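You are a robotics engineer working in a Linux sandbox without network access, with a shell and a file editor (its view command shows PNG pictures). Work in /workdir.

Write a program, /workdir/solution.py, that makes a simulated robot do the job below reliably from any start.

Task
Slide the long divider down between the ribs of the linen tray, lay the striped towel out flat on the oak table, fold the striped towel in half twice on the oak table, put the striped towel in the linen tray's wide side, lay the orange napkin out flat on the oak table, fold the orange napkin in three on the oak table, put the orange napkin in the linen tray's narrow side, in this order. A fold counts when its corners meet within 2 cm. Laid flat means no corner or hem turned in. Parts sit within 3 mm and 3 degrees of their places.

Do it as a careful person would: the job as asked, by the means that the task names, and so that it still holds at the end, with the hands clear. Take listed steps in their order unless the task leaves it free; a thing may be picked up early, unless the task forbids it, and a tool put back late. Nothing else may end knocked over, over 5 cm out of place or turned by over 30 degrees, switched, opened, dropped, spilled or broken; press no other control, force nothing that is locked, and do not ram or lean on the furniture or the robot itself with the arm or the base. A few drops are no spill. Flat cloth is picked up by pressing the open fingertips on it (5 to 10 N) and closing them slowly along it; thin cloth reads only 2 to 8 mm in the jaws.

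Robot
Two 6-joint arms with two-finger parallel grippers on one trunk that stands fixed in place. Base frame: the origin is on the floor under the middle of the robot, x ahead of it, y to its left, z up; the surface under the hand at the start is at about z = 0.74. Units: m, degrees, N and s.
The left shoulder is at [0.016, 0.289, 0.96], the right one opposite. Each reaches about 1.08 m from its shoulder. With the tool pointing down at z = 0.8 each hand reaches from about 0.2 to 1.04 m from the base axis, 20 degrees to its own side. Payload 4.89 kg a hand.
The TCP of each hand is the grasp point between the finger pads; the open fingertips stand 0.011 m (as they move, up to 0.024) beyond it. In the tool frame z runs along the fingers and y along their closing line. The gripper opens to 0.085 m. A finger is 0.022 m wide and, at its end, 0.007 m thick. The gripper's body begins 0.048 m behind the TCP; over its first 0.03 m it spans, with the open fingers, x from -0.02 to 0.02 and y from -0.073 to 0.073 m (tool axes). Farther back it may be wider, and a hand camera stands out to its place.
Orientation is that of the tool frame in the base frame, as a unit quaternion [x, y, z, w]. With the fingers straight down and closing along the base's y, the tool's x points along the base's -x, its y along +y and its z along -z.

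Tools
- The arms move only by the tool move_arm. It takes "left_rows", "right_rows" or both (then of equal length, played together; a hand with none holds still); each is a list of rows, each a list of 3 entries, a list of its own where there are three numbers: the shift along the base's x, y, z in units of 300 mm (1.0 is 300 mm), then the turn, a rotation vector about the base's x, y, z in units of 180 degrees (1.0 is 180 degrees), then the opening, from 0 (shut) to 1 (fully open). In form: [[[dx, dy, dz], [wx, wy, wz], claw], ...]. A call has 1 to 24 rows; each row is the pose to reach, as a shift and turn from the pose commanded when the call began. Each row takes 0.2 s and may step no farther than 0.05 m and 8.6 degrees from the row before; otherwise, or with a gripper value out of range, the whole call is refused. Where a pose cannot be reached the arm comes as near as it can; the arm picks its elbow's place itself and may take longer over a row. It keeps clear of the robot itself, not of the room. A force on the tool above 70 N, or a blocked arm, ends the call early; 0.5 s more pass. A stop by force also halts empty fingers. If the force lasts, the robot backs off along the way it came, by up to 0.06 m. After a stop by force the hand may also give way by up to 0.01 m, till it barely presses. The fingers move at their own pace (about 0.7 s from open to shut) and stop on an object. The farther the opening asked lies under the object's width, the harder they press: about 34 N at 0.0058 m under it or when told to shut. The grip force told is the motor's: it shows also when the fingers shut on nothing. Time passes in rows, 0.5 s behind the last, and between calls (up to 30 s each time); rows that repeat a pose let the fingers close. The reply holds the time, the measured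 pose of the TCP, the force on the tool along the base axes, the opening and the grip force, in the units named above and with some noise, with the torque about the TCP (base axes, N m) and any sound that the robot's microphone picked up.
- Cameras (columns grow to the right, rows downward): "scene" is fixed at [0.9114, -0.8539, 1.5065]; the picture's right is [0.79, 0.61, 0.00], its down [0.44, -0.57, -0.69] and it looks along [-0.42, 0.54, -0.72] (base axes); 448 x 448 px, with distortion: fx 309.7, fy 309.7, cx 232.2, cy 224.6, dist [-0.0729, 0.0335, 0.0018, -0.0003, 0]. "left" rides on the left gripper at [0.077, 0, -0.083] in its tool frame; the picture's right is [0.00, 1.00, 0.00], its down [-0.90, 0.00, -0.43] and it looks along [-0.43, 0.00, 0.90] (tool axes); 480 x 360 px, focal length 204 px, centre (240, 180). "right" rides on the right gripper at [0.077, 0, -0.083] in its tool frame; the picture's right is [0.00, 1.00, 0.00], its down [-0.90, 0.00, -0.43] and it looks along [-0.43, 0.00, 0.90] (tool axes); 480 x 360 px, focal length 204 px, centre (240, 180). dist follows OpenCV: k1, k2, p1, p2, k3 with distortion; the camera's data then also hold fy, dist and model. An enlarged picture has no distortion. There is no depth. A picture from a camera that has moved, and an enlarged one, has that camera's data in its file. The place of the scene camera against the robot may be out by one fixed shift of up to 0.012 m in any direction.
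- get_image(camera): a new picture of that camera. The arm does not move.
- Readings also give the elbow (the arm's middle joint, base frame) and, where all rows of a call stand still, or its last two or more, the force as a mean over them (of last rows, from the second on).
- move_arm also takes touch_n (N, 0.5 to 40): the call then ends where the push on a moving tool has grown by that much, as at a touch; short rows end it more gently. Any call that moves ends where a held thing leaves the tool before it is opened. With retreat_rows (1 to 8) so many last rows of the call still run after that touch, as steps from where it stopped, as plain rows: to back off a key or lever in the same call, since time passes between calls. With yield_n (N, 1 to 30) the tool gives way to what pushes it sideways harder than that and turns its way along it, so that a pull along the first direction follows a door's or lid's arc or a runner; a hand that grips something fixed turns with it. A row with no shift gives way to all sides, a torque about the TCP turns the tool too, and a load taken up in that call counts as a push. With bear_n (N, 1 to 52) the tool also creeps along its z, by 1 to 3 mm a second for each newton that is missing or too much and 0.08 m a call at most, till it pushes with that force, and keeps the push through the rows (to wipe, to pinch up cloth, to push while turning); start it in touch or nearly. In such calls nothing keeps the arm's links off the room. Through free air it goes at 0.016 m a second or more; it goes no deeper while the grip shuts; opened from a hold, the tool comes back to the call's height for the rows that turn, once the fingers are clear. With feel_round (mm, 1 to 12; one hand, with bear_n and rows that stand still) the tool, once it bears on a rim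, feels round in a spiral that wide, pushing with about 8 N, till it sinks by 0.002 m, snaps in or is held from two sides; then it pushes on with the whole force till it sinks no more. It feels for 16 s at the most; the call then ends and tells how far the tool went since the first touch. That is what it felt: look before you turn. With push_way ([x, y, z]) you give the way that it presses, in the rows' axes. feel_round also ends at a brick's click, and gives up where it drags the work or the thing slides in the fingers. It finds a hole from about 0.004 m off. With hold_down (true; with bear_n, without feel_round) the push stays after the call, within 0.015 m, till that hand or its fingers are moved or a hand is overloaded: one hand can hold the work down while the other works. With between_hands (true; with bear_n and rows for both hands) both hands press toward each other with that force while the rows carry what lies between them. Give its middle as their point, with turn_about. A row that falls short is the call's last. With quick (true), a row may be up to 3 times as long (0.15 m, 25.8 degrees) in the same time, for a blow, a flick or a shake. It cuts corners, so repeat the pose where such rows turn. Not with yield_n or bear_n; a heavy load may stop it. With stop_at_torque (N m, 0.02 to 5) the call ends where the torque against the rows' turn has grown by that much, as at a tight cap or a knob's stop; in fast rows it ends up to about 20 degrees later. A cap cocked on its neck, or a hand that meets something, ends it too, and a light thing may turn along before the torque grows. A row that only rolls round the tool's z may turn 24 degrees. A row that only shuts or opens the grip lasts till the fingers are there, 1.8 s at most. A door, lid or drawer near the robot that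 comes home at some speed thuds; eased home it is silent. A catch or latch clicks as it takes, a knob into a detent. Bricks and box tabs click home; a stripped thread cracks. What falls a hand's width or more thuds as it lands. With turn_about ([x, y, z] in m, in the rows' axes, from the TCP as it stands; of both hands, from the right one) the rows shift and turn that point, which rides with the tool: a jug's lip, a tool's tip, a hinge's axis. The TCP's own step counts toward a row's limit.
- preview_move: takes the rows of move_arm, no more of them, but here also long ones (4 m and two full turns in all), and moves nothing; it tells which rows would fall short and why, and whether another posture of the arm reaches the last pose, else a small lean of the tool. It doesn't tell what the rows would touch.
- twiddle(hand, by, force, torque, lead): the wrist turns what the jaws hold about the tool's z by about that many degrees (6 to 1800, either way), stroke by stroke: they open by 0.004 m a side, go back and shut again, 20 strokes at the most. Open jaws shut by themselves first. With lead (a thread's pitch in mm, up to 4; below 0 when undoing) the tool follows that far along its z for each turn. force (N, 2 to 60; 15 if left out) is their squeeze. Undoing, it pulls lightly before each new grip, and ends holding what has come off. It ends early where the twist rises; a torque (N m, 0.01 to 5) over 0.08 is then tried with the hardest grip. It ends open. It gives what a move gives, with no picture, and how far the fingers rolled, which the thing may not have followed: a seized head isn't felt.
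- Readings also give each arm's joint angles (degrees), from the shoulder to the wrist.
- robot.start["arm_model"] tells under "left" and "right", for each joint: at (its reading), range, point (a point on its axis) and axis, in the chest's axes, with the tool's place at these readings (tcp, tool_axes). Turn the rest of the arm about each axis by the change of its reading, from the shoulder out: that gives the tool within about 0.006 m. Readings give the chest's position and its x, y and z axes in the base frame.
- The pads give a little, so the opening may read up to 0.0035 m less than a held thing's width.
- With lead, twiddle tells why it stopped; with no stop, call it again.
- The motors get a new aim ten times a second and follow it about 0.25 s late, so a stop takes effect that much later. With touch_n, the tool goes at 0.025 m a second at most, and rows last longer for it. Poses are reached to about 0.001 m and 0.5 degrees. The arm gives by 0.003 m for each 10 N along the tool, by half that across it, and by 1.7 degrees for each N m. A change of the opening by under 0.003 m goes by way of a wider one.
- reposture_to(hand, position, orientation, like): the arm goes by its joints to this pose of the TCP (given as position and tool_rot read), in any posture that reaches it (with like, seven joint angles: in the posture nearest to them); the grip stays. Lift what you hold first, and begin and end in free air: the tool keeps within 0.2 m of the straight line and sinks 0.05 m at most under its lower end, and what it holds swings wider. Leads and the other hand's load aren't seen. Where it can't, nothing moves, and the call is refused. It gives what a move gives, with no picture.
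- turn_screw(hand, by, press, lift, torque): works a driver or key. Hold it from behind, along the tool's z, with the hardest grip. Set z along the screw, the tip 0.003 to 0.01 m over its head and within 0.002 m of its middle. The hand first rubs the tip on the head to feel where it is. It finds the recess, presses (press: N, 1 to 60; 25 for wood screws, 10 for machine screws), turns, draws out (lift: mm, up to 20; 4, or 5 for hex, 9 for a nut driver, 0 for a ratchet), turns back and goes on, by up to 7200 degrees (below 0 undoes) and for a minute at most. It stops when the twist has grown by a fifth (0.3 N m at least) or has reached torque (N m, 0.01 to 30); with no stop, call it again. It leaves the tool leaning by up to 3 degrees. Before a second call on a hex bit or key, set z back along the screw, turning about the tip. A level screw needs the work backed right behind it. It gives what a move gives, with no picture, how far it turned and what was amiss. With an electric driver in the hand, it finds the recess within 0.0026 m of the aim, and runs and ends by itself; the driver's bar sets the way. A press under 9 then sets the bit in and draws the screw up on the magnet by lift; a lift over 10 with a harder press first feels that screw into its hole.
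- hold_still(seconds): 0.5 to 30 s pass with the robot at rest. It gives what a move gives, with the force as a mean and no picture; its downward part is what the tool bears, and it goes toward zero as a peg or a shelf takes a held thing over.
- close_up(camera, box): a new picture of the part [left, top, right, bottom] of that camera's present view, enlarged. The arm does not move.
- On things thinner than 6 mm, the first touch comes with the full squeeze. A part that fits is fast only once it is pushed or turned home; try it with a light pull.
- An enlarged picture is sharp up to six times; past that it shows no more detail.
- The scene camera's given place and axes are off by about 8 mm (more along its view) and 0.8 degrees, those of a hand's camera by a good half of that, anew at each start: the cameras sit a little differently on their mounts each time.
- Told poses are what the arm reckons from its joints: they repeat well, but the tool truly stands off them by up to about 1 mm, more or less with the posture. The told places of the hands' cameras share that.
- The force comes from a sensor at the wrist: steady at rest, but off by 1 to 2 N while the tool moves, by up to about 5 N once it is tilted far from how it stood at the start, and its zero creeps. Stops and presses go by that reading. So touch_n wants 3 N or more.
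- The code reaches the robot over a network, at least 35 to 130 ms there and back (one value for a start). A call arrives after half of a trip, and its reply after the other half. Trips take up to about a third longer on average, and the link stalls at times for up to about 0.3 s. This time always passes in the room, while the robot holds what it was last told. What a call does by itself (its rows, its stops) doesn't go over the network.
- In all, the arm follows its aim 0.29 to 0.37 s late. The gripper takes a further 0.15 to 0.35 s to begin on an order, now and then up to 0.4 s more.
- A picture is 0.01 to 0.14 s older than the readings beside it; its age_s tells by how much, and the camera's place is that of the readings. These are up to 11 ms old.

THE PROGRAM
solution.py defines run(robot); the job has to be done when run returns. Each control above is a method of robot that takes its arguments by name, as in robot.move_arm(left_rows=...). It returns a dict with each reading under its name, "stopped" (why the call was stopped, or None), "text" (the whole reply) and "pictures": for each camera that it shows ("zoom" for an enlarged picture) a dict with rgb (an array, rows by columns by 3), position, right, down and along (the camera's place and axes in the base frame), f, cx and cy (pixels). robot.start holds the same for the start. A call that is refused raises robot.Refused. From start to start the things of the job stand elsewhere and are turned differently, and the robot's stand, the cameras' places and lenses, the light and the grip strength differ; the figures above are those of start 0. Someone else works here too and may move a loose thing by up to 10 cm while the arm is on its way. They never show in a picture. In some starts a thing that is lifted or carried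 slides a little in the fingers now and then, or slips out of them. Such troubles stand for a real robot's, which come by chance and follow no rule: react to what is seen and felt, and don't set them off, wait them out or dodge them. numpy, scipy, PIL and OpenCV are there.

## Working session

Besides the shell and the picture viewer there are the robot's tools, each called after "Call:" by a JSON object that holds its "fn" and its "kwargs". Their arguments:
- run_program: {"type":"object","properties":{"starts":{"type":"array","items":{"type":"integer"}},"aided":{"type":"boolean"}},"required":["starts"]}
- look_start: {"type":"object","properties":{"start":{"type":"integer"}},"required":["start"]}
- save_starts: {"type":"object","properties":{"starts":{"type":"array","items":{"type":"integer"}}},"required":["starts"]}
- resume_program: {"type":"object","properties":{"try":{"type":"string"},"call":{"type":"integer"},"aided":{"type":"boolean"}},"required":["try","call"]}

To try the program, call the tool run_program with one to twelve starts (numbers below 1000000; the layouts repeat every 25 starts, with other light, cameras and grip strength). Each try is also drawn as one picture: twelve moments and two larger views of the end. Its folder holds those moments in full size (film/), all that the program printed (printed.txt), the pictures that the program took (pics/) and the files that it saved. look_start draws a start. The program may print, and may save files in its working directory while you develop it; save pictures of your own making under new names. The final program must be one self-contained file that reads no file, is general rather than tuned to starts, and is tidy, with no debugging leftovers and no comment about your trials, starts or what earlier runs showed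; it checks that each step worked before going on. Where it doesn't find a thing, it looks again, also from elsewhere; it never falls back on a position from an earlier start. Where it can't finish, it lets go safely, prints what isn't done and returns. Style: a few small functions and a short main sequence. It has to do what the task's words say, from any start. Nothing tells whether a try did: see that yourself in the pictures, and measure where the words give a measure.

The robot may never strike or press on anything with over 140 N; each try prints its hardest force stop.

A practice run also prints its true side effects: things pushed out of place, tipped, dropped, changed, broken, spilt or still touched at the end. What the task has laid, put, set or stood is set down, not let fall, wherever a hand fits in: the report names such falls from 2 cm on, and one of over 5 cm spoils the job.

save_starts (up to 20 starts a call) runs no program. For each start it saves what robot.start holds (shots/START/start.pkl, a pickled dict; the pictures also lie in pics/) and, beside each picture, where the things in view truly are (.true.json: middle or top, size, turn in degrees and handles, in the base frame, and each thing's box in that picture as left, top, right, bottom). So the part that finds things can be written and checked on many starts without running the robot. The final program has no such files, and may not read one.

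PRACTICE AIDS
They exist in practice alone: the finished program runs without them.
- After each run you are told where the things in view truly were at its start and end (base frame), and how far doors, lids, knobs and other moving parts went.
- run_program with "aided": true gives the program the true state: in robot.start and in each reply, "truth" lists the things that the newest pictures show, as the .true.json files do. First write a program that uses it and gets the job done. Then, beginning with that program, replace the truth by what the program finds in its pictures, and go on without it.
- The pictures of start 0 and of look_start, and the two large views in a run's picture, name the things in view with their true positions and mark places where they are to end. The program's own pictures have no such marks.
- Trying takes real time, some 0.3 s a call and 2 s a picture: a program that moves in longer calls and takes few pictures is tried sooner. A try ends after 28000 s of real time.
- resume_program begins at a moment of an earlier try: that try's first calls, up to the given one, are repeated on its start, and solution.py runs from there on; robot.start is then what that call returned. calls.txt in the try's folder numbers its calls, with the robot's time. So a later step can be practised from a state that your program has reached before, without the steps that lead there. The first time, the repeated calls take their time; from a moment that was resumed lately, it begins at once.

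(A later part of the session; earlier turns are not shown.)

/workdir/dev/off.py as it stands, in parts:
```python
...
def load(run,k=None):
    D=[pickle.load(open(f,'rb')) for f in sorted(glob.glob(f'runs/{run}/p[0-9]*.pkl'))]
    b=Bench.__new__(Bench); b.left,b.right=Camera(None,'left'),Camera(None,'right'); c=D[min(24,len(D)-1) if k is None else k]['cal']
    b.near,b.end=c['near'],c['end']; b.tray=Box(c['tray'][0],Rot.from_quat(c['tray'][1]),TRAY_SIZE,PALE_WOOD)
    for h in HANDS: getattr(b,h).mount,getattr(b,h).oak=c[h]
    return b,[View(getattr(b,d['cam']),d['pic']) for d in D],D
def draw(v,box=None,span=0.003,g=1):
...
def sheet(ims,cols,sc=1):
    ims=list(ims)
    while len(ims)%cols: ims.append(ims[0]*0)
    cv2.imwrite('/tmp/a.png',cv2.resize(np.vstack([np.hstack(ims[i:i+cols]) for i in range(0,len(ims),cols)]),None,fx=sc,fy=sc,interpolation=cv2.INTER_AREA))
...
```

```bash
cd /workdir && wc dev/e43.py dev/c1.py dev/m1.py dev/e.py && cat dev/c1.py dev/e43.py
```

```text
  106  1514  8824 dev/e43.py
   64   773  4638 dev/c1.py
   93   733  4752 dev/m1.py
  124  1753 10080 dev/e.py
  387  4773 28294 total
def drag(b, g, *goals, gap=0.012, **kw):
    press(b, g, gap, 8); sink = {h: b.aim[h][0] - touching(*g[h], gap) for h in g}
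    b.go(*({h: (touching(p, r, gap) + sink[h], r) for h, (p, r) in goal.items()} for goal in goals), step=0.035, **kw)
    b.shift(g, UP * 0.09)
def one(h, p, yaw): return loose({h: (at(p), tool(yaw))})
def frame(g):
    mid = np.mean([p for p, r in g.values()], 0); line0 = heading(g["left"][0] - g["right"][0]); span = np.linalg.norm(g["left"][0] - g["right"][0])
    def pose(c, z, line=line0, roll=0, lean=(6, 6)):
        v = way(line); R = turn(v, roll)
        return loose({"left": (at(c + v * span / 2, z), R * tool(line - 180, lean[0])), "right": (at(c - v * span / 2, z), R * tool(line, lean[1]))})
    return mid, line0, pose
def release(b, g, gap=0.03, shift=0):
    b.shift(g, 0, gap)
    b.go({h: (b.aim[h][0] + UP * 0.03 + shift,) for h in g}, {h: (b.aim[h][0] + UP * 0.11 + shift,) for h in g}, step=0.03)
def errs(b, N, tag, u, pairs):
    c = own(N); v = np.cross(UP, u) if u[2] == 0 else flat(b.aim["left"][0] - b.aim["right"][0])
    log(">", tag + mm(np.array([((c[i] - c[j]) @ u, (c[i] - c[j]) @ v) for i, j in pairs]).ravel()))
ONE, ALL = ((3, 0), (2, 1)), ((3, 0), (1, 0), (2, 0))
def tray_view(b, N, goal):
    r = tool(0, -5)
    b.go({"left": (at(goal, 0.34) + r.apply([-0.077, 0, 0.107]), r, OPEN), "right": (at([0.45, -0.25], 0.24), tool(30))}); snap(b, "left", "tray"); report(b, N, "tray")
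def pinch(b, g, gap, force=8, pace=0.006):
    press(b, g, gap, force)
    b.shift(g, 0, 0.0, rows=int(gap / pace), bear_n=force)
    log(">", grips(b, g))
    for h in g: b.settle(h, 0.0)
    b.shift(g, UP * 0.005, 0.0, hold=1)
def pull(b, N, u, x):
    g = inset(outline(N), u, 0.018, 0.03); span = np.linalg.norm(g["left"][0] - g["right"][0]); m = at([x, own(N)[:, 1].mean()]) - u * 0.018
    drag(b, g, pair(m + Y * span / 2, m - Y * span / 2))
def rolled(d, roll, s=1): return turn(np.cross(d, UP), roll) * tool(heading(d) + 90 * s)
def lay(b, g, free, end, line, roll=40):
    mid, line0, pose = frame(g); u = way(line - 90); p = end - u * (free + 0.05)
    b.go(pose(mid, 0.012), pose(mid, free * 0.6), pose(mid, free + 0.02), pose((mid + p) / 2, free + 0.04, (line + line0) / 2), pose(p, free + 0.035, line), step=0.03, hold=5)
    b.go(pose(p + u * 0.01, free + 0.02, line), pose(p + u * 0.09, free - 0.02, line, roll / 2), pose(end - u * 0.02, 0.035, line, roll), pose(end, 0.012, line, roll), step=0.02)
    b.shift(g, turn(way(line), roll).apply(-u) * 0.012, 0.03, rows=3); b.shift(g, u * 0.035 + UP * 0.012, step=0.015); b.shift(g, UP * 0.09)
    return u
def drop(b, h, d):
    n = b.aim[h][1].apply(Y); n = n * np.sign(n[2])
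    b.shift([h], n * 0.011, 0.026, rows=3, hold=2); b.shift([h], d * 0.04 + UP * 0.007, step=0.012); b.shift([h], UP * 0.09)
def bite(b, h, p, d, s, wide=0.08, to=0.046, roll=45, gap=0.06, depth=0.030, back=0.045):
    o = HANDS[h == "left"]; g = {o: (at(p + d * back), tool(heading(-d), 22))}
    r = rolled(d, roll, s); z = touching(at(p), r, gap)[2] - TABLE + 0.001
    b.go({h: (at(p - d * 0.06, z + 0.07), r, gap)})
    press(b, g, wide, 8); b.shift(g, 0, to, rows=int((wide - to) / 0.005), hold=2, bear_n=8); b.settle(o, to)
    b.go({h: (at(p - d * 0.015, z + 0.01),)}); snap(b, h, "tun"); b.go({h: (at(p + d * 0.003, z),)}, {h: (at(p + d * depth, z),)}, step=0.01)
    b.shift([h], 0, 0.0, rows=5, hold=4)
    b.go({o: (b.aim[o][0] + UP * 0.012, None, to + 0.015)}, {o: (b.aim[o][0] + UP * 0.06 + d * 0.04,)}, {o: (b.aim[o][0] + UP * 0.14 + d * 0.15,)}, step=0.03); log("> B", grips(b, [h])); snap(b, h, "free")
def tow(b, h, p, a, stops, gap=0.07, tail=0.12, off=0, pitch=0):
    g, q = [{h: (p, tool(a + off, pitch))}], p - way(a) * tail
    for s in stops:
        for p in np.linspace(p, s, int(np.linalg.norm(s - p) / 0.033) + 2)[1:]:
            d = flat(p - q); q = p - d * tail; g.append({h: (p, tool(heading(d) + off, pitch))})
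    drag(b, *g, gap=gap)
def jaw(p, z, d, roll, s, gap):
    r = rolled(d, roll, s); n = turn(np.cross(d, UP), roll).apply(d)
    return at(p, z) + n * gap / 2 + r.apply(UP) * 0.0125 * (gap / OPEN) ** 3.5, r, gap
def edge_bite(b, e, roll):
    def J(y, z, gap=0.07): return {"left": jaw(e - Y * y, z, -Y, roll, 1, gap)}
    b.go(J(-0.06, 0.08), J(-0.05, -0.028)); b.go(J(-0.005, -0.028), step=0.015); snap(b, "left", "e1")
    b.go(J(-0.004, -0.003), J(-0.001, 0.005), step=0.008)
    b.go(J(0.003, 0.022, 0), rows=9, hold=5); snap(b, "left", "e3"); log("> B", grips(b, ["left"]))
def sweep(b, h, p, d, s, steps, **kw):
    b.go(*({h: (at(p + d * x, z), rolled(d, roll, s))} for x, z, roll in steps), **kw)
KEYS = [0.591, 0.653, 0.662, 0.657, 0.746, 0.608, 0.689, 0.633, 0.619, 0.73, 0.712, 0.593]
def variant(k): return dict(k=k, arc=[0.055, 0.09, 0.15][k % 3], two=k % 2, gap=[0.04, 0.055][k // 2 % 2], wipe=k // 6)
def mean(*p): return at(np.mean(p, 0))
def rigid(g):
    mid = mean(*(p for p, r in g.values())); line0 = heading(g["left"][0] - g["right"][0])
    def pose(c, z, line=line0, roll=0):
        R = turn(UP, (line - line0 + 180) % 360 - 180)
        return loose({h: (at(c + R.apply(p - mid), z), turn(way(line), roll) * R * r) for h, (p, r) in g.items()})
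    return mid, line0 % 360, pose
frame = rigid
def flatten(b, N, tab, L, goal):
    edge = tab[0] - 0.39; y = tab[1] - 0.215
    def G(x): return loose({"left": (at([x, y]), tool(0, -4))})
    for k in range(4):
        p, q, P, Q = side(outline(N), -X); m, M = mean(p, q), mean(P, Q); u = flat(M - m)
        b.go({"right": (at([0.5, y - 0.35], 0.25), tool(45))})
        drag(b, loose({"left": (m + u * 0.027, tool(heading(p - q) % 180 - 90, -4))}), G(edge + 0.008), gap=0.08)
        if np.linalg.norm(M - m) > L - 0.085: drag(b, G(edge + 0.115), *[G(edge + 0.008)] * 5, G(edge + 0.11), gap=0.08)
        top_view(b, N, "c")
        p, q, P, Q = side(outline(N), X); a = heading(p - q) % 180 - 90
        drag(b, loose({"right": (mean(p, q) - way(a) * 0.014, tool(a, -10))}), loose({"right": (at([goal + L, y]), tool(0, -10))}), gap=0.08)
        if top_view(b, N, "p") > 0.96 and np.linalg.norm(own(N)[:, None] - outline(N), axis=2).min(1).max() < 0.006: report(b, N, "flat"); return True
def eye(h, p, z, yaw, pitch):
    r = tool(yaw, pitch); return {h: (at(p, z) + r.apply([-0.077, 0, 0.107]), r, OPEN)}
def collect(b, tab, t):
    for x, pitch in ((0.5, -25), (0.6, 0)):
        b.go({**eye("left", [x, 0.42], 0.5, 0, pitch), **eye("right", [x, -0.2], 0.5, 0, pitch)}, hold=3); snap(b, "left", "survey"); snap(b, "right", "survey")
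    c = np.array([max(tab[0] - 0.19, 0.48), tab[1] - 0.28])
    for h, s in (("right", 1), ("left", -1)):
        if s < 0: b.go({"right": (at([0.45, -0.65], 0.3), tool(0))})
        for dy, z, yaw, pitch in ((-0.09, 0.34, 0, -20), (0.11, 0.24, 0, -25), (-0.06 * s, 0.34, 90 * s, -5), (0.08 * s, 0.28, -80 * s, -10)):
            b.go(eye(h, c + [0, dy], z, yaw, pitch), hold=3); snap(b, h, "cal")
    b.go(eye("left", t["linen tray"]["centre"], 0.36, t["linen tray"]["yaw"] + 90, -12), hold=3); snap(b, "left", "T")
    d = KNOWN["long divider"]; b.go(eye("left", d["centre"], 0.377, d["yaw"], -12), hold=3); snap(b, "left", "D")
    b.go({"right": (at([0.55, tab[1] - 0.3], 0.2), tool(0))})
def overhang(b, N, tab, over):
    x = tab[0] - 0.29; edge = tab[1] + 0.6
    p, q, P, Q = side(outline(N), Y); d = flat(p + q - P - Q); m = mean(p, q) - d * 0.075
    tow(b, "left", m, heading(d), [at([x - 0.015, tab[1] + 0.02])] * int(m[1] < tab[1]) + [at([x, edge - 0.1])], off=-90, pitch=-12, tail=0.2)
    snap(b, "left", "towed"); p, q, P, Q = side(outline(N), Y); d = flat(p + q - P - Q); x = mean(p, q)[0]
    drag(b, {"left": (mean(p, q) - d * 0.08, tool(0, -12))}, {"left": (at([x, edge + over]) - d * 0.08, tool(0, -12))}, gap=0.07)
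    snap(b, "left", "over"); fit(N, "Eo"); p, q, P, Q = side(outline(N), Y)
    e = at([(p[0] + q[0]) / 2, edge]); edge_bite(b, e, 52)
    return e, mean(p, q), mean(P, Q)
def spare(p, r):
    for a in range(0, 30, 2):
        q = turn(Y, a) * r
        if np.linalg.norm((p - q.apply(UP * WRIST) - SHOULDER["left"])[:2]) > 0.3: break
    return {"left": (p, q)}
def stow(b, N, tab, w, L, V):
    b.go({"right": (at([0.5, -0.5], 0.25), tool(45))})
    p = overhang(b, N, tab, 0.027)[0]
    D = way(w["yaw"] + 90); mid = at(w["top"]); end = max(0.145 - L, -0.11) + 0.025; free = L - 0.02
    sweep(b, "left", p, -Y, 1, ((0.03, 0.07, 35), (0.06, 0.16, 15), (0.08, L + 0.075, 0)), step=0.025)
    x = 0.2 if V["wipe"] else 0.15
    sweep(b, "left", mid, D, 1, ((x, L + 0.075, 15),), step=0.03, hold=6); show(b, "hang", at(mid + D * x, 0.17), 0.2)
    sweep(b, "left", mid, D, 1, ((x, free + 0.015, 20), (0.095, free - 0.02, 30), (0.135 - free + 0.05, 0.045, 30), (end + 0.015, 0.026, 28), (end, 0.024, 28)), step=0.02)
    drop(b, "left", -D); tray_view(b, N, mid)
def towel(b, V, tab, t):
    edge = tab[0] - 0.39; p, q, P, Q = side(outline(NAPKIN), -X); u = flat(P + Q - p - q); m = mean(p, q) + u * 0.07
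    if min(p[0], q[0]) < edge + 0.49: drag(b, one("right", m, heading(u)), one("right", [edge + 0.575, tab[1] - 0.18], 0), gap=0.05)
    N = TOWEL; p, q, P, Q = side(outline(N), X); a = heading(P - Q) % 180; m = mean(p, q, P, Q)
    b.go({"right": (at(m, 0.15), tool(a))})
    drag(b, one("right", m, a), one("right", [edge + 0.33, m[1]], 90), one("right", [edge + 0.28, tab[1] - 0.215], 90), gap=0.07); top_view(b, N, "towed")
    if not flatten(b, N, tab, 0.448, edge + 0.02): return
    c = own(N); m = at(c.mean(0)); v = flat(c[0] - c[2]); p, q = at(c[0] - v * 0.035) - m, at(c[2] + v * 0.035) - m
    a = heading(c[0] + c[1] - c[2] - c[3]) % 360; goal = at([min(tab[0] - 0.135, 0.56), tab[1] - 0.335])
    def two(s): R = turn(UP, (121 - a) * s); o = m + (goal - m) * s; return loose({"left": (o + R.apply(p), R * tool(-30, -18 * (1 - s))), "right": (o + R.apply(q), R * tool(120))})
    drag(b, *map(two, np.linspace(0, 1, 10)), gap=0.04); top_view(b, N, "spun", 31)
    c = own(N); p, q = mean(c[0], c[1]), mean(c[3], c[2]); v = flat(p - q)
    g = pair(at(p - v * 0.022), at(q + v * 0.022)); pinch(b, g, 0.04)
    u = lay(b, g, 0.125, at([tab[0] - 0.135, tab[1] - 0.3]), 105); top_view(b, N, "fold1", 15); errs(b, N, "E1", u, ((1, 0), (2, 3)))
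    b.go({"right": (at([0.5, -0.5], 0.25), tool(45))})
    e, p, q = overhang(b, N, tab, 0.024); L = 0.448; d = flat(q - p); A = V["arc"]
    b.go(*(spare(at(q + d * (x - L), z), rolled(-Y, roll, 1)) for x, z, roll in ((0.06, 0.05, 10), (0.11, min(A, 0.09), -35), (0.14, min(A, 0.115), -45), (0.19, A, -45), (0.25, A, -45), (0.31, min(A, 0.13), -45), (0.37, min(A, 0.08), -45), (L - 0.02, 0.018, -45))), step=0.025); snap(b, "left", "down2")
    drop(b, "left", d); b.go(eye("left", q + Y * 0.11 + X * 0.03, 0.28, 0, -10)); snap(b, "left", "fold2"); report(b, N, "fold2"); errs(b, N, "E2", d, ((0, 3), (1, 3), (2, 3)))
    stow(b, N, tab, t["linen tray's wide side"], 0.222, V); errs(b, N, "E3", X, ((0, 3), (1, 3), (2, 3)))
    return True
def napkin(b, V, tab, t):
    N = NAPKIN; L = 0.277; log("> |"); edge = tab[0] - 0.39; y = tab[1] - 0.215; x = max(0.45, edge + 0.1)
    c = own(N); a = heading(c[2] - c[3]) + 90
    b.go({"left": (at([0.45, tab[1] + 0.15], 0.25), tool(-45)), "right": (at(c.mean(0) - X * 0.1, 0.15), tool(a))})
    drag(b, one("right", outline(N).mean(0) - X * 0.03, a), one("right", [edge + 0.4, y - 0.06], a), one("right", [x, y + 0.03], 0), gap=0.08); top_view(b, N, "ntowed")
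    p, q, P, Q = side(outline(N), X); a = heading(p - q) % 180 - 90
    drag(b, one("right", mean(p, q) - way(a) * 0.014, a), one("right", [x + 0.22, y], 0), gap=0.08); top_view(b, N, "np")
    if not flatten(b, N, tab, L, max(0.38, edge + 0.05)): return
    def line_at(t):
        p, q, P, Q = side(outline(N), -X); p, q = sorted((at(p + (P - p) * t), at(q + (Q - q) * t)), key=lambda p: -p[1]); v = flat(p - q)
        return pair(p - v * 0.022, q + v * 0.033)
    g = line_at(1 / 3); pinch(b, g, V["gap"]); mid, line, pose = frame(g); H = V["gap"] / 2; R = L / 3 - H; u = way(line - 90); A = R + 0.008
    if V["two"]:
        lay(b, g, L * 2 / 3 - H, at([0.6, y - 0.02]), 90); top_view(b, N, "z1")
        g = line_at(0.5); g = {h: (p, turn(Y, -1.5) * r) for h, (p, r) in g.items()}; pinch(b, g, V["gap"])
        lay(b, g, R, at([0.58, y - 0.02]), 100)
    else:
        b.go(pose(mid, 0.012), pose(mid + u * R * 0.3, A * 0.7), pose(mid + u * R, A, line, 15), step=0.015); snap(b, "right", "apex"); report(b, N, "apex")
        p, q, P, Q = side(own(N), X); end = mean(p, q) - u * H + Y * 0.0055; line = heading(p - q) % 180; u = way(line - 90)
        b.go(pose(end - u * R * 0.35, A * 0.65, line, 40), pose(end, 0.018, line, 40), step=0.015); snap(b, "right", "down"); report(b, N, "down")
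        b.shift(g, turn(way(line), 40).apply(-u) * 0.012, 0.03, rows=3); b.shift(g, u * 0.035 + UP * 0.02, step=0.015); b.shift(g, UP * 0.09)
    def Z(tag, u): fit(N, tag); errs(b, N, "H", u, ((1, 0), (2, 3)))
    top_view(b, N, "z"); report(b, N, "z"); fit(N, "Ez"); log("> H" + mm(np.linalg.norm((own(N) - np.roll(own(N), 1, 0))[:, :2], axis=1)))
    stow(b, N, tab, t["linen tray's narrow side"], 0.27, V); fit(N, "E3"); log("> H" + mm(np.linalg.norm((own(N) - np.roll(own(N), 1, 0))[:, :2], axis=1)))
def run(robot):
    b = Arms(robot); note(b); t = dict(KNOWN); tab = np.array(t["oak table"]["top"])
    V = variant(KEYS.index(t["linen tray"]["centre"][0])); log(V)
    towel(b, V, tab, t) and napkin(b, V, tab, t)
```

```bash
cd /workdir && cat dev/m1.py dev/e.py
```

```text
import numpy as np
import cv2
from scipy.spatial.transform import Rotation as Rot

X, Y, UP = np.eye(3)
HANDS = ("left", "right")
SHOULDER = {"left": np.array([0.06, 0.42, 0.96]), "right": np.array([0.06, -0.42, 0.96])}
TABLE = 0.74
TIP = 0.024
OPEN = 0.085
WRIST = 0.266

def unit(v): return np.asarray(v, float) / np.linalg.norm(v)
def heading(v): return np.degrees(np.arctan2(v[1], v[0]))
def at(p, z=0.0): return np.array([p[0], p[1], TABLE + z])
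def flat(v): return unit([v[0], v[1], 0])
def turn(axis, a): return Rot.from_rotvec(axis * np.radians(a))
def way(a): return turn(UP, a).apply(X)
def tool(yaw=0.0, pitch=0.0): return turn(UP, yaw) * turn(Y, 180 - pitch)

class Arms:
    def __init__(s, robot):
        s.robot, s.last, s.aim = robot, robot.start, {}
        for h in HANDS: s.settle(h, 0.0 if s.last[h + "_gripper_force"] > 5 else min(s.width(h), OPEN))
    def settle(s, h, gap):
        r = Rot.from_quat(s.last[h + "_tool_rot"])
        s.aim[h] = (np.array(s.last[h + "_position"]) + r.apply(UP * TIP), r, gap)
    def width(s, h): return s.last[h + "_gripper_width"]
    def force(s, h): return np.array(s.last[h + "_contact_force"])
    def path(s, ways, step, rows):
        now, path = {h: s.aim[h] for h in ways[0]}, []
        for w in ways:
            goal = {h: [b if a is None else a for a, b in zip((*w[h], None, None), now[h])] for h in now}
            spin = {h: (goal[h][1] * now[h][1].inv()).as_rotvec() for h in now}
            n = max(max(np.linalg.norm(goal[h][0] - now[h][0]) / step, np.linalg.norm(spin[h]) / 0.14, rows) for h in now)
            for t in np.linspace(0, 1, int(np.ceil(n)) + 1)[1:]:
                path.append({h: (p + t * (goal[h][0] - p), Rot.from_rotvec(t * spin[h]) * r, g + t * (goal[h][2] - g)) for h, (p, r, g) in now.items()})
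            now = path[-1]
        return path
    def row(s, h, pose):
        (p0, r0, _), (p, r, gap) = s.aim[h], pose
        shift = p - p0 - (r.apply(UP) - r0.apply(UP)) * TIP
        return [(shift / 0.3).tolist(), ((r * r0.inv()).as_rotvec() / np.pi).tolist(), float(np.clip(gap / OPEN, 0, 1))]
    def go(s, *ways, step=0.045, rows=1, hold=0, **kw):
        path = s.path(ways, step, rows); path += path[-1:] * hold
        while path:
            part = path[:24]
            s.last = s.robot.move_arm(**{h + "_rows": [s.row(h, w[h]) for w in part] for h in part[0]}, **kw)
            stop = s.last["stopped"] or ("short" if "out of reach" in s.last["text"] else None)
            note(s)
            if not stop:
                s.aim.update(part[-1]); path = path[24:]
                continue
            for h in part[0]: s.settle(h, s.aim[h][2])
            if "left the tool" not in s.last["text"]: return stop
            k = min(range(len(part)), key=lambda k: sum(np.linalg.norm(part[k][h][0] - s.aim[h][0]) for h in part[0]) - 1e-4 * k)
            path = s.path(path[min(k + 1, len(path) - 1):], 0.045, 1)
    def shift(s, hands, d, gap=None, **kw):
        return s.go({h: (s.aim[h][0] + d, None, gap) for h in hands}, **kw)

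def stretch(h, p, r):
    w = p - r.apply(UP * WRIST) - SHOULDER[h]
    return np.hypot(np.sqrt(max(w[:2] @ w[:2] - 0.134 ** 2, 0)) - 0.1, w[2])
def leaned(h, p, r):
    axis = np.cross(UP, flat(p - SHOULDER[h]))
    for a in sorted(range(-40, 41, 2), key=abs):
        q = turn(axis, a) * r
        if stretch(h, p, q) < 0.79 and np.linalg.norm((p - q.apply(UP * WRIST) - SHOULDER[h])[:2]) > 0.335: return q
    return r
def loose(g): return {h: (p, leaned(h, p, r)) for h, (p, r) in g.items()}
def pair(p, q, lean=(4, 4)):
    if (p - q) @ way(62) < 0: p, q = q, p
    return loose({"left": (p, tool(heading(q - p), lean[0])), "right": (q, tool(heading(p - q), lean[1]))})
def touching(p, r, gap):
    x, y, z = np.abs(r.as_matrix()[2])
    return p + UP * (0.011 * x + (gap / 2 + 0.007) * y - 0.0125 * (gap / OPEN) ** 3.5 * z)
def above(g, z, gap):
    return {h: (touching(p, r, gap) + UP * z, r, gap) for h, (p, r) in g.items()}
def press(b, g, gap, force=9.0, high=0.07):
    b.go(above(g, high, gap), above(g, 0.025, gap))
    zero = {h: b.force(h)[2] for h in g}
    b.go(*(above(g, z, gap) for z in (0.007, 0.004, 0.002, 0.001, 0.0, -0.001)))
    for k in range(5):
        lack = {h: force - b.force(h)[2] + zero[h] for h in g}
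        if max(map(abs, lack.values())) < 0.2 * force: break
        b.go({h: (b.aim[h][0] - UP * 0.0003 * lack[h],) for h in g}, step=0.001)
    return k
def side(c, u):
    i = max(range(4), key=lambda i: flat((c[i] + c[i - 1]) - (c[i - 2] + c[i - 3])) @ u)
    return c[i], c[i - 1], c[i - 3], c[i - 2]
def inset(c, u, s, e, **kw):
    p, q, P, Q = side(c, u); v = flat(p - q)
    return pair(at(p + flat(P - p) * s - v * e), at(q + flat(Q - q) * s + v * e), **kw)
def mean(*p): return at(np.mean(p, 0))
def rigid(g):
    mid = mean(*(p for p, r in g.values())); line0 = heading(g["left"][0] - g["right"][0])
    def pose(c, z, line=line0, roll=0):
        R = turn(UP, (line - line0 + 180) % 360 - 180)
        return loose({h: (at(c + R.apply(p - mid), z), turn(way(line), roll) * R * r) for h, (p, r) in g.items()})
    return mid, line0 % 360, pose
frame = rigid
def flatten(b, N, tab, L, goal):
    edge = tab[0] - 0.39; y = tab[1] - 0.215
    def G(x): return loose({"left": (at([x, y]), tool(0, -4))})
    for k in range(4):
        p, q, P, Q = side(outline(N), -X); m, M = mean(p, q), mean(P, Q); u = flat(M - m)
        b.go({"right": (at([0.5, y - 0.35], 0.25), tool(45))})
        drag(b, loose({"left": (m + u * 0.027, tool(heading(p - q) % 180 - 90, -4))}), G(edge + 0.008), gap=0.08)
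        if np.linalg.norm(M - m) > L - 0.085: drag(b, G(edge + 0.115), *[G(edge + 0.008)] * 5, G(edge + 0.11), gap=0.08)
        top_view(b, N, "c")
        p, q, P, Q = side(outline(N), X); a = heading(p - q) % 180 - 90
        drag(b, loose({"right": (mean(p, q) - way(a) * 0.014, tool(a, -10))}), loose({"right": (at([goal + L, y]), tool(0, -10))}), gap=0.08)
        if top_view(b, N, "p") > 0.96 and np.linalg.norm(own(N)[:, None] - outline(N), axis=2).min(1).max() < 0.006: report(b, N, "flat"); return True
def eye(h, p, z, yaw, pitch):
    r = tool(yaw, pitch); return {h: (at(p, z) + r.apply([-0.077, 0, 0.107]), r, OPEN)}
def collect(b, tab, t):
    for x, pitch in ((0.5, -25), (0.6, 0)):
        b.go({**eye("left", [x, 0.42], 0.5, 0, pitch), **eye("right", [x, -0.2], 0.5, 0, pitch)}, hold=3); snap(b, "left", "survey"); snap(b, "right", "survey")
    c = np.array([max(tab[0] - 0.19, 0.48), tab[1] - 0.28])
    for h, s in (("right", 1), ("left", -1)):
        if s < 0: b.go({"right": (at([0.45, -0.65], 0.3), tool(0))})
        for dy, z, yaw, pitch in ((-0.09, 0.34, 0, -20), (0.11, 0.24, 0, -25), (-0.06 * s, 0.34, 90 * s, -5), (0.08 * s, 0.28, -80 * s, -10)):
            b.go(eye(h, c + [0, dy], z, yaw, pitch), hold=3); snap(b, h, "cal")
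    b.go(eye("left", t["linen tray"]["centre"], 0.36, t["linen tray"]["yaw"] + 90, -12), hold=3); snap(b, "left", "T")
    d = KNOWN["long divider"]; b.go(eye("left", d["centre"], 0.377, d["yaw"], -12), hold=3); snap(b, "left", "D")
    b.go({"right": (at([0.55, tab[1] - 0.3], 0.2), tool(0))})
def overhang(b, N, tab, over):
    x = tab[0] - 0.29; edge = tab[1] + 0.6
    p, q, P, Q = side(outline(N), Y); d = flat(p + q - P - Q); m = mean(p, q) - d * 0.075
    tow(b, "left", m, heading(d), [at([x - 0.015, tab[1] + 0.02])] * int(m[1] < tab[1]) + [at([x, edge - 0.1])], off=-90, pitch=-12, tail=0.2)
    snap(b, "left", "towed"); p, q, P, Q = side(outline(N), Y); d = flat(p + q - P - Q); x = mean(p, q)[0]
    drag(b, {"left": (mean(p, q) - d * 0.08, tool(0, -12))}, {"left": (at([x, edge + over]) - d * 0.08, tool(0, -12))}, gap=0.07)
    snap(b, "left", "over"); fit(N, "Eo"); p, q, P, Q = side(outline(N), Y)
    e = at([(p[0] + q[0]) / 2, edge]); edge_bite(b, e, 52)
    return e, mean(p, q), mean(P, Q)
def spare(p, r):
    for a in range(0, 30, 2):
        q = turn(Y, a) * r
        if np.linalg.norm((p - q.apply(UP * WRIST) - SHOULDER["left"])[:2]) > 0.3: break
    return {"left": (p, q)}
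def stow(b, N, tab, w, L, V):
    b.go({"right": (at([0.5, -0.5], 0.25), tool(45))})
    p = overhang(b, N, tab, 0.027)[0]
    D = way(w["yaw"] + 90); mid = at(w["top"]); end = max(0.145 - L, -0.11) + 0.025; free = L - 0.02
    sweep(b, "left", p, -Y, 1, ((0.03, 0.07, 35), (0.06, 0.16, 15), (0.08, L + 0.075, 0)), step=0.025)
    x = 0.2 if V["wipe"] else 0.15
    sweep(b, "left", mid, D, 1, ((x, L + 0.075, 15),), step=0.03, hold=6); show(b, "hang", at(mid + D * x, 0.17), 0.2)
    sweep(b, "left", mid, D, 1, ((x, free + 0.015, 20), (0.095, free - 0.02, 30), (0.135 - free + 0.05, 0.045, 30), (end + 0.015, 0.026, 28), (end, 0.024, 28)), step=0.02)
    drop(b, "left", -D); tray_view(b, N, mid)
def towel(b, V, tab, t):
    edge = tab[0] - 0.39; p, q, P, Q = side(outline(NAPKIN), -X); u = flat(P + Q - p - q); m = mean(p, q) + u * 0.07
    if min(p[0], q[0]) < edge + 0.49: drag(b, one("right", m, heading(u)), one("right", [edge + 0.575, tab[1] - 0.18], 0), gap=0.05)
    N = TOWEL; p, q, P, Q = side(outline(N), X); a = heading(P - Q) % 180; m = mean(p, q, P, Q)
    b.go({"right": (at(m, 0.15), tool(a))})
    drag(b, one("right", m, a), one("right", [edge + 0.33, m[1]], 90), one("right", [edge + 0.28, tab[1] - 0.215], 90), gap=0.07); top_view(b, N, "towed")
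    if not flatten(b, N, tab, 0.448, edge + 0.02): return
    c = own(N); m = at(c.mean(0)); v = flat(c[0] - c[2]); p, q = at(c[0] - v * 0.035) - m, at(c[2] + v * 0.035) - m
    a = heading(c[0] + c[1] - c[2] - c[3]) % 360; goal = at([min(tab[0] - 0.135, 0.56), tab[1] - 0.335])
    def two(s): R = turn(UP, (121 - a) * s); o = m + (goal - m) * s; return loose({"left": (o + R.apply(p), R * tool(-30, -18 * (1 - s))), "right": (o + R.apply(q), R * tool(120))})
    drag(b, *map(two, np.linspace(0, 1, 10)), gap=0.04); top_view(b, N, "spun", 31)
    c = own(N); p, q = mean(c[0], c[1]), mean(c[3], c[2]); v = flat(p - q)
    g = pair(at(p - v * 0.022), at(q + v * 0.022)); pinch(b, g, 0.04)
    u = lay(b, g, 0.125, at([tab[0] - 0.135, tab[1] - 0.3]), 105); top_view(b, N, "fold1", 15); errs(b, N, "E1", u, ((1, 0), (2, 3)))
    b.go({"right": (at([0.5, -0.5], 0.25), tool(45))})
    e, p, q = overhang(b, N, tab, 0.024); L = 0.448; d = flat(q - p); A = V["arc"]
    b.go(*(spare(at(q + d * (x - L), z), rolled(-Y, roll, 1)) for x, z, roll in ((0.06, 0.05, 10), (0.11, min(A, 0.09), -35), (0.14, min(A, 0.115), -45), (0.19, A, -45), (0.25, A, -45), (0.31, min(A, 0.13), -45), (0.37, min(A, 0.08), -45), (L - 0.02, 0.018, -45))), step=0.025); snap(b, "left", "down2")
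    drop(b, "left", d); b.go(eye("left", q + Y * 0.11 + X * 0.03, 0.28, 0, -10)); snap(b, "left", "fold2"); report(b, N, "fold2"); errs(b, N, "E2", d, ((0, 3), (1, 3), (2, 3)))
    stow(b, N, tab, t["linen tray's wide side"], 0.222, V); errs(b, N, "E3", X, ((0, 3), (1, 3), (2, 3)))
    return True

def prepare(b, tab):
    N = NAPKIN; L = 0.277; edge = tab[0] - 0.39; y = tab[1] - 0.215; x = max(0.45, edge + 0.1)
    c = own(N); a = heading(c[2] - c[3]) + 90
    b.go({"left": (at([0.45, tab[1] + 0.15], 0.25), tool(-45)), "right": (at(c.mean(0) - X * 0.1, 0.15), tool(a))})
    drag(b, one("right", outline(N).mean(0) - X * 0.03, a), one("right", [edge + 0.3, y + 0.02], a), one("right", [x, y + 0.03], 0), gap=0.08); top_view(b, N, "ntowed")
    p, q, P, Q = side(outline(N), X); a = heading(p - q) % 180 - 90
    drag(b, one("right", mean(p, q) - way(a) * 0.014, a), one("right", [x + 0.22, y], 0), gap=0.08); top_view(b, N, "np")
    return flatten(b, N, tab, L, 0.39)
def hems(u):
    c = own(NAPKIN); v = np.cross(UP, u)
    return [(c[3] - c[0]) @ u, (c[2] - c[1]) @ u, (c[0] - c[3]) @ v, (c[1] - c[2]) @ v, c[0, 2] - TABLE, c[1, 2] - TABLE]
def across():
    c = own(NAPKIN); return np.cross(flat(c[3] - c[2]), UP)
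def marks(u, s, i):
    p, q, P, Q = side(own(NAPKIN) if u[0] > 0 else outline(NAPKIN), -u)
    if p[1] < q[1]: p, q = q, p
    v = flat(p - q); n = np.cross(v, UP) * np.sign(u[0])
    return pair(at(p + n * s[0] - v * i[0]), at(q + n * s[1] + v * i[1]))
def ztrial(b, tab, rng):
    N = NAPKIN; U = rng.uniform
    dl, dr, il, ir, gap, dA, roll = U(-0.01, 0.014), U(-0.016, 0.008), U(0.008, 0.04), U(0.008, 0.04), U(0.035, 0.062), U(-0.005, 0.03), U(15, 45)
    g = marks(X, (0.09 + dl, 0.093 + dr), (il, ir)); pinch(b, g, gap); mid, line0, pose = frame(g); H = gap / 2; R = 0.092 - H; u0 = u = way(line0 - 90); A = R + dA
    b.go(pose(mid, 0.012), pose(mid + u * R * 0.3, A * 0.7), pose(mid + u * R, A, line0, 15), step=0.015); snap(b, "right", "apex"); out = [b.width(h) for h in HANDS] + hems(across())
    c = own(N); end = mean(c[2], c[3]) - u * H; line = heading(c[3] - c[2]) % 180; u = way(line - 90); end = end + way(line) * (ir - il) / 2
    def state(e):
        snap(b, "right", "down"); c = own(N)
        return hems(across()) + [(c[3] - e) @ u, (c[2] - e) @ u, KNOWN[N]["lies_open"]]
    b.go(pose(end - u * R * 0.35, A * 0.65, line, roll), pose(end, 0.018, line, roll), step=0.015); out += state(end)
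    b.go(pose(end + u * 0.012, 0.007, line, roll), step=0.006); out += state(end + u * 0.012)
    log("Z", mm([dl, dr, il, ir, gap, dA, roll / 1000] + out))
    b.go(pose(mid + u0 * 0.04, 0.11, line0, 20), pose(mid - u0 * 0.08, 0.085, line0, 20), pose(mid - u0 * 0.035, 0.015, line0, 15), step=0.025); release(b, g)
    top_view(b, N, "u"); p, q, P, Q = side(outline(N), X); a = heading(p - q) % 180 - 90
    drag(b, one("right", mean(p, q) - way(a) * 0.014, a), one("right", [0.675, tab[1] - 0.215], 0), gap=0.08)
    return top_view(b, N, "u") > 0.96 and np.linalg.norm(own(N)[:, None] - outline(N), axis=2).min(1).max() < 0.006 or flatten(b, N, tab, 0.277, 0.39)
def letter(b, rng):
    N = NAPKIN; U = rng.uniform
    for s in (1, -1):
        c, gap, i, over, A = U(0.024, 0.034), U(0.036, 0.046), U(0.012, 0.03), U(0, 0.02), U(0.035, 0.06)
        g = marks(X * s, (c, c), (i, i)); pinch(b, g, gap); mid, line, pose = frame(g); u = way(line - 90) * s; R = 0.091 - c - gap / 2; end = mid + u * (2 * R + over); roll = 42 if s > 0 else -30
        b.go(pose(mid, 0.012), pose(mid + u * R * 0.5, A, line, roll / 2), pose(end - u * 0.015, A * 0.8, line, roll), pose(end, 0.018, line, roll), step=0.015); snap(b, "right", "Ldown"); w = [b.width(h) for h in HANDS]
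        b.shift(g, turn(way(line), roll).apply(-u) * 0.012, 0.03, rows=3); b.shift(g, u * 0.05 + UP * 0.015, step=0.015); b.shift(g, UP * 0.09)
        top_view(b, N, "L"); log("L", mm([c, gap, i, over, A] + w + hems(across()) + [KNOWN[N]["lies_open"]]))
def run(robot):
    b = Arms(robot); note(b); t = dict(KNOWN); tab = np.array(t["oak table"]["top"]); rng = np.random.default_rng(int(t["linen tray"]["centre"][0] * 1000))
    ok = prepare(b, tab)
    while ok and b.last["time"] < 360: ok = ztrial(b, tab, rng)
    if ok: letter(b, rng)
```

```bash
cd /workdir && ls runs | tail -30 && ls runs/048_start4 | grep -v '^p[0-9]' && grep -v '^.... fit T' runs/048_start4/log.txt | cut -c1-170 | head -70; cat start0/pics/000_scene.true.json 2>/dev/null | head -c 2500
```

```text
043_start3
043_start4
043_start5
043_start6
043_start9
044_start12
044_start14
044_start15
044_start17
044_start18
044_start2
044_start3
044_start4
044_start6
044_start7
044_start8
044_start9
045_start0
045_start22
045_start4
045_start9
046_start0
046_start22
046_start4
046_start9
047_start0
047_start4
048_start0
048_start22
048_start4
calls.txt
film
film.png
log.txt
pics
printed.txt
solution.py
  37 table [340.9,668.2] [0.73, 0.07, 0.74] [0.746, 0.24, 0.762]
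  47 fit D 34 4 4 [44.9,302.9,6.8][0.16,0.09,10.68] 0.91
  47 fit D 34 4 4 [46.0,298.4,-0.1][-53.32,0.08,10.68] 0.62
  47 fit D 34 4 4 [43.5,310.0,-1.9][69.57,0.1,10.66] 0.64
  60 RAISE carry Again('the divider slipped out of the fingers')
  60 AGAIN the divider slipped out of the fingers
  72 fit D 40 4 4 [44.2,301.9,7.0][0.05,0.11,10.51] 0.89
  72 fit D 40 4 4 [45.2,297.4,0.1][-53.56,0.11,10.51] 0.60
  72 fit D 40 4 4 [44.3,299.5,12.8][67.73,5.6,14.41] 0.51
  84 carry [44.3,301.5,60.1][0.13,0.22,10.62] 8.0
  90 carry [-0.4,-0.4,59.6][0.0,0.0,-0.05] 8.0
  90 fit D 46 1 8 [-0.7,-0.4,58.5][0.0,-0.08,-0.05] 0.96
  90 fit D 48 2 4 [-1.8,-0.4,58.7][0.0,-0.21,-0.05] 0.88
  98 ex [-0.2,-0.2,-0.1][-0.0,-0.6,-0.2] [-0.2,-0.2,-0.1][-0.0,-0.6,-0.2] [-0.1,-0.2,0.2][-0.7,0.7,-0.2] [-0.1,-0.2,-0.1][-0.0,-0.6,-0.2] [-0.1,-0.2,-0.1][-0.0,-0.6,-0.2]
  98 carry [-0.1,-0.2,43.9][0.0,-0.21,-0.05] 8.0
  99   ! stopped in row 1 (left hand): the force on the tool changed by as much as was asked; the commanded pose now lies on the row's line, as far along as th
  99 fit D 49 1 8 [1.1,-0.2,33.8][0.0,0.19,-0.05] 0.93
  99 fit D 51 2 4 [-0.2,-0.2,33.8][-0.0,-0.17,-0.05] 0.89
 101 carry [-0.7,0.1,64.2][0.23,0.17,-0.05] 8.0
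 101 fit D 52 1 8 [0.4,0.1,64.5][0.23,0.57,-0.05] 0.94
 101 fit D 54 2 4 [2.6,0.1,64.4][0.23,0.36,-0.05] 0.91
 108 ex [0.6,0.4,0.8][0.7,0.7,-0.2] [0.6,0.4,0.8][0.7,0.7,-0.2] [0.0,0.2,-0.1][-1.0,0.4,-0.2] [0.1,0.3,-0.4][-0.0,-1.0,-0.2] [0.0,0.3,0.3][1.0,-0.3,1.6]
 108 carry [-0.0,0.3,44.3][0.35,-0.1,0.52] 8.0
 110 fit D 55 1 8 [-1.4,0.3,26.8][0.35,3.29,0.54] 0.94
 110 fit D 57 2 4 [-2.2,0.3,26.9][0.35,3.13,0.54] 0.89
 112 carry [-1.8,0.8,56.9][0.46,3.24,0.43] 8.0
 112 fit D 58 1 8 [-0.9,0.8,57.9][0.46,3.37,0.43] 0.96
 112 fit D 60 2 4 [-2.3,0.8,57.8][0.46,3.09,0.43] 0.88
 120 ex [-0.1,0.7,1.2][0.1,0.3,0.5] [-0.1,0.7,1.2][0.1,0.3,0.5] [0.6,-0.3,-0.4][0.1,0.3,0.5] [0.6,-0.3,-0.4][0.1,0.3,0.5] [0.1,0.7,0.4][0.1,0.3,0.5]
 120 carry [0.1,0.7,44.4][0.02,0.11,0.17] 8.0
 121   ! stopped in row 1 (left hand): the force on the tool changed by as much as was asked; the commanded pose now lies on the row's line, as far along as th
 121 fit D 61 1 8 [1.3,0.7,32.7][0.02,0.3,0.17] 0.98
 121 fit D 63 2 4 [-0.4,0.7,33.0][0.02,0.05,0.17] 0.89
 122 carry [-0.5,1.1,62.3][0.02,0.17,0.18] 8.0
 122 fit D 64 1 8 [0.1,1.1,62.9][0.02,0.45,0.18] 0.96
 122 fit D 66 2 4 [-0.7,1.1,62.9][0.02,0.19,0.18] 0.88
 130 ex [-0.7,0.4,-0.3][0.1,0.6,-0.3] [-0.7,0.4,-0.3][0.1,0.6,-0.3] [0.4,0.1,-0.3][0.4,-0.8,-0.7] [-0.1,-0.5,0.3][0.1,0.6,-0.3] [0.7,-0.2,-0.1][0.1,0.6,-0.3]
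 130 carry [0.7,0.4,43.9][0.02,0.19,-0.28] 8.0
 132   ! stopped in row 1 (left hand): the force on the tool changed by as much as was asked; the commanded pose now lies on the row's line, as far along as th
 132 fit D 67 1 8 [2.5,0.3,35.5][0.02,0.09,-0.28] 0.93
 132 fit D 69 2 4 [0.9,0.3,35.4][0.02,-0.23,-0.28] 0.86
 133 carry [0.2,-0.1,65.7][0.02,-0.23,-0.28] 8.0
 133 fit D 70 1 8 [1.5,-0.1,66.0][0.02,-0.01,-0.28] 0.94
 133 fit D 72 2 4 [0.1,-0.1,66.0][0.02,-0.23,-0.28] 0.88
 141 ex [-0.1,-0.4,0.3][0.0,-0.7,0.5] [-0.1,-0.4,0.3][0.0,-0.7,0.5] [-0.1,-0.4,0.3][0.0,-0.7,0.5] [-0.1,-0.4,0.3][0.0,-0.7,0.5] [-0.0,0.8,-0.1][-1.0,0.3,-0.9]
 141 carry [-0.0,1.8,43.9][-0.32,0.11,-0.29] 8.0
 142   ! stopped in row 1 (left hand): the force on the tool changed by as much as was asked; the commanded pose now lies on the row's line, as far along as th
 142 fit D 73 1 8 [1.6,1.9,33.3][-0.32,0.4,-0.29] 0.96
 142 fit D 75 2 4 [-0.1,1.9,33.2][-0.32,0.09,-0.29] 0.89
 144 carry [-0.1,1.7,62.9][-0.32,0.21,-0.29] 8.0
 144 fit D 76 1 8 [0.8,1.7,63.4][-0.32,0.52,-0.29] 0.94
 144 fit D 78 2 4 [-0.1,1.7,63.4][-0.32,0.24,-0.29] 0.88
 152 ex [0.4,-0.1,0.2][0.0,-0.3,-0.5] [0.4,-0.1,0.2][0.0,-0.3,-0.5] [0.4,0.0,-0.1][1.1,0.4,0.6] [0.2,-0.1,0.2][0.0,-0.3,0.9] [0.2,-0.0,-0.1][0.0,-0.3,-0.5]
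 152 carry [0.1,-0.0,43.9][0.01,-0.1,0.18] 8.0
 153   ! stopped in row 1 (left hand): the force on the tool changed by as much as was asked; the commanded pose now lies on the row's line, as far along as th
 153 fit D 79 1 8 [1.5,-0.0,33.3][0.01,0.16,0.18] 0.94
 153 fit D 81 2 4 [-0.2,-0.0,33.3][0.01,-0.08,0.18] 0.89
 155 carry [0.0,0.3,62.8][0.02,-0.19,0.18] 8.0
 155 fit D 82 1 8 [0.5,0.3,63.7][0.02,0.18,0.18] 0.96
 155 fit D 84 2 4 [-0.2,0.3,63.7][0.02,-0.18,0.18] 0.88
 163 ex [-0.6,0.2,0.1][0.0,-0.2,0.5] [-0.6,0.2,0.1][0.0,-0.2,0.5] [-0.6,0.2,0.1][0.0,-0.2,0.5] [0.8,-0.2,0.1][0.1,0.1,-0.8] [-0.6,0.4,-0.0][0.1,0.1,-0.8]
 163 carry [-0.6,-0.6,44.0][0.02,0.04,-0.28] 8.0
 164   ! stopped in row 1 (left hand): the force on the tool changed by as much as was asked; the commanded pose now lies on the row's line, as far along as th
 164 fit D 85 1 8 [0.8,-0.6,32.6][0.02,0.06,-0.28] 1.00
 164 fit D 87 2 4 [-0.9,-0.6,32.8][0.02,-0.26,-0.28] 0.89
 166 carry [-0.6,-0.4,62.7][0.02,-0.15,-0.17] 8.0
 166 fit D 88 1 8 [-0.3,-0.4,63.0][0.02,0.16,-0.17] 0.93
 166 fit D 90 2 4 [-0.8,-0.4,62.7][0.02,-0.03,-0.17] 0.88
 174 ex [0.9,-0.5,0.3][0.0,-0.1,-0.6] [0.9,-0.5,0.3][0.0,-0.1,-0.6] [0.5,0.6,-0.1][0.0,-0.1,-0.6] [-0.6,0.1,-0.5][-0.7,1.0,0.4] [-0.6,-0.0,0.3][-0.7,1.0,0.4]
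 174 carry [-0.5,0.5,44.3][-0.23,0.32,0.63] 8.0
```

View /workdir/start0/pics/000_scene.png

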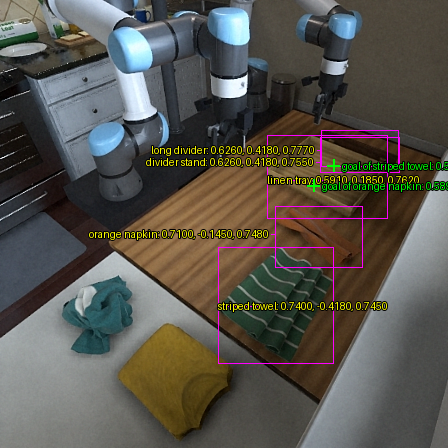

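```bash
cd /workdir && grep -v 'fit T' runs/048_start22/log.txt | grep -v ' ex ' | cut -c1-120 | head -16; python3 -c "
exec(open('dev/off.py').read())
b,V,D=load('048_start22')
for i,d in enumerate(D[26:44]): print(i+26,d['cam'],d['who'][-3:])
sheet([draw(V[i]) for i in (28,29,30,31,32,33)],3)
"
```

```text
  38 table [192.5,719.7] [0.58, 0.12, 0.74] [0.605, 0.287, 0.762]
  48 fit D 34 4 4 [54.8,312.0,5.6][-1.06,0.64,-15.88] 0.67
  48 fit D 34 4 4 [51.8,309.5,-0.3][-38.37,-0.06,-16.43] 0.61
  48 fit D 34 4 4 [58.5,326.2,-11.4][79.76,-0.04,-16.43] 0.84
  64 AGAIN the divider is not gripped
  76 fit D 40 4 4 [59.2,327.2,7.7][-0.84,-0.03,-16.95] 0.78
  76 fit D 40 4 4 [59.3,327.2,7.6][-0.79,0.01,-16.91] 0.73
  76 fit D 40 4 4 [65.2,340.0,-7.6][82.27,1.3,-15.86] 0.62
  88 carry [58.6,327.3,60.2][-0.08,-0.24,-16.64] 8.0
  94 carry [-0.2,0.8,59.4][-0.34,0.0,-0.08] 8.0
  94 fit D 46 1 8 [-0.3,0.8,60.1][-0.34,-0.09,-0.08] 0.94
  94 fit D 48 2 4 [-0.1,0.8,59.9][-0.34,-0.02,-0.08] 0.95
 102 carry [-0.0,0.2,44.0][-0.0,-0.13,0.03] 8.0
 103   ! stopped in row 1 (left hand): the force on the tool changed by as much as was asked; the commanded pose now lie
 103 fit D 49 1 8 [0.3,0.2,36.0][-0.0,-0.08,0.03] 0.93
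 103 fit D 51 2 4 [0.4,0.2,35.9][-0.0,-0.13,0.03] 0.93
26 right ['calibrate', 'rim_views', 'close_ups']
27 right ['calibrate', 'rim_views', 'close_ups']
28 left ['pick_up_divider', 'find_divider', 'look']
29 left ['find_divider', 'end_views', 'close_ups']
30 left ['find_divider', 'end_views', 'close_ups']
31 left ['pick_up_divider', 'find_divider', 'look']
32 left ['find_divider', 'end_views', 'close_ups']
33 left ['find_divider', 'end_views', 'close_ups']
34 left ['pick_up_divider', 'find_divider', 'look']
35 left ['find_divider', 'end_views', 'close_ups']
36 left ['find_divider', 'end_views', 'close_ups']
37 left ['pick_up_divider', 'find_divider', 'look']
38 left ['find_divider', 'end_views', 'close_ups']
39 left ['find_divider', 'end_views', 'close_ups']
40 right ['refind_tray', 'watch', 'look']
41 right ['refind_tray', 'rim_views', 'close_ups']
42 right ['refind_tray', 'rim_views', 'close_ups']
43 right ['refind_tray', 'rim_views', 'close_ups']
```

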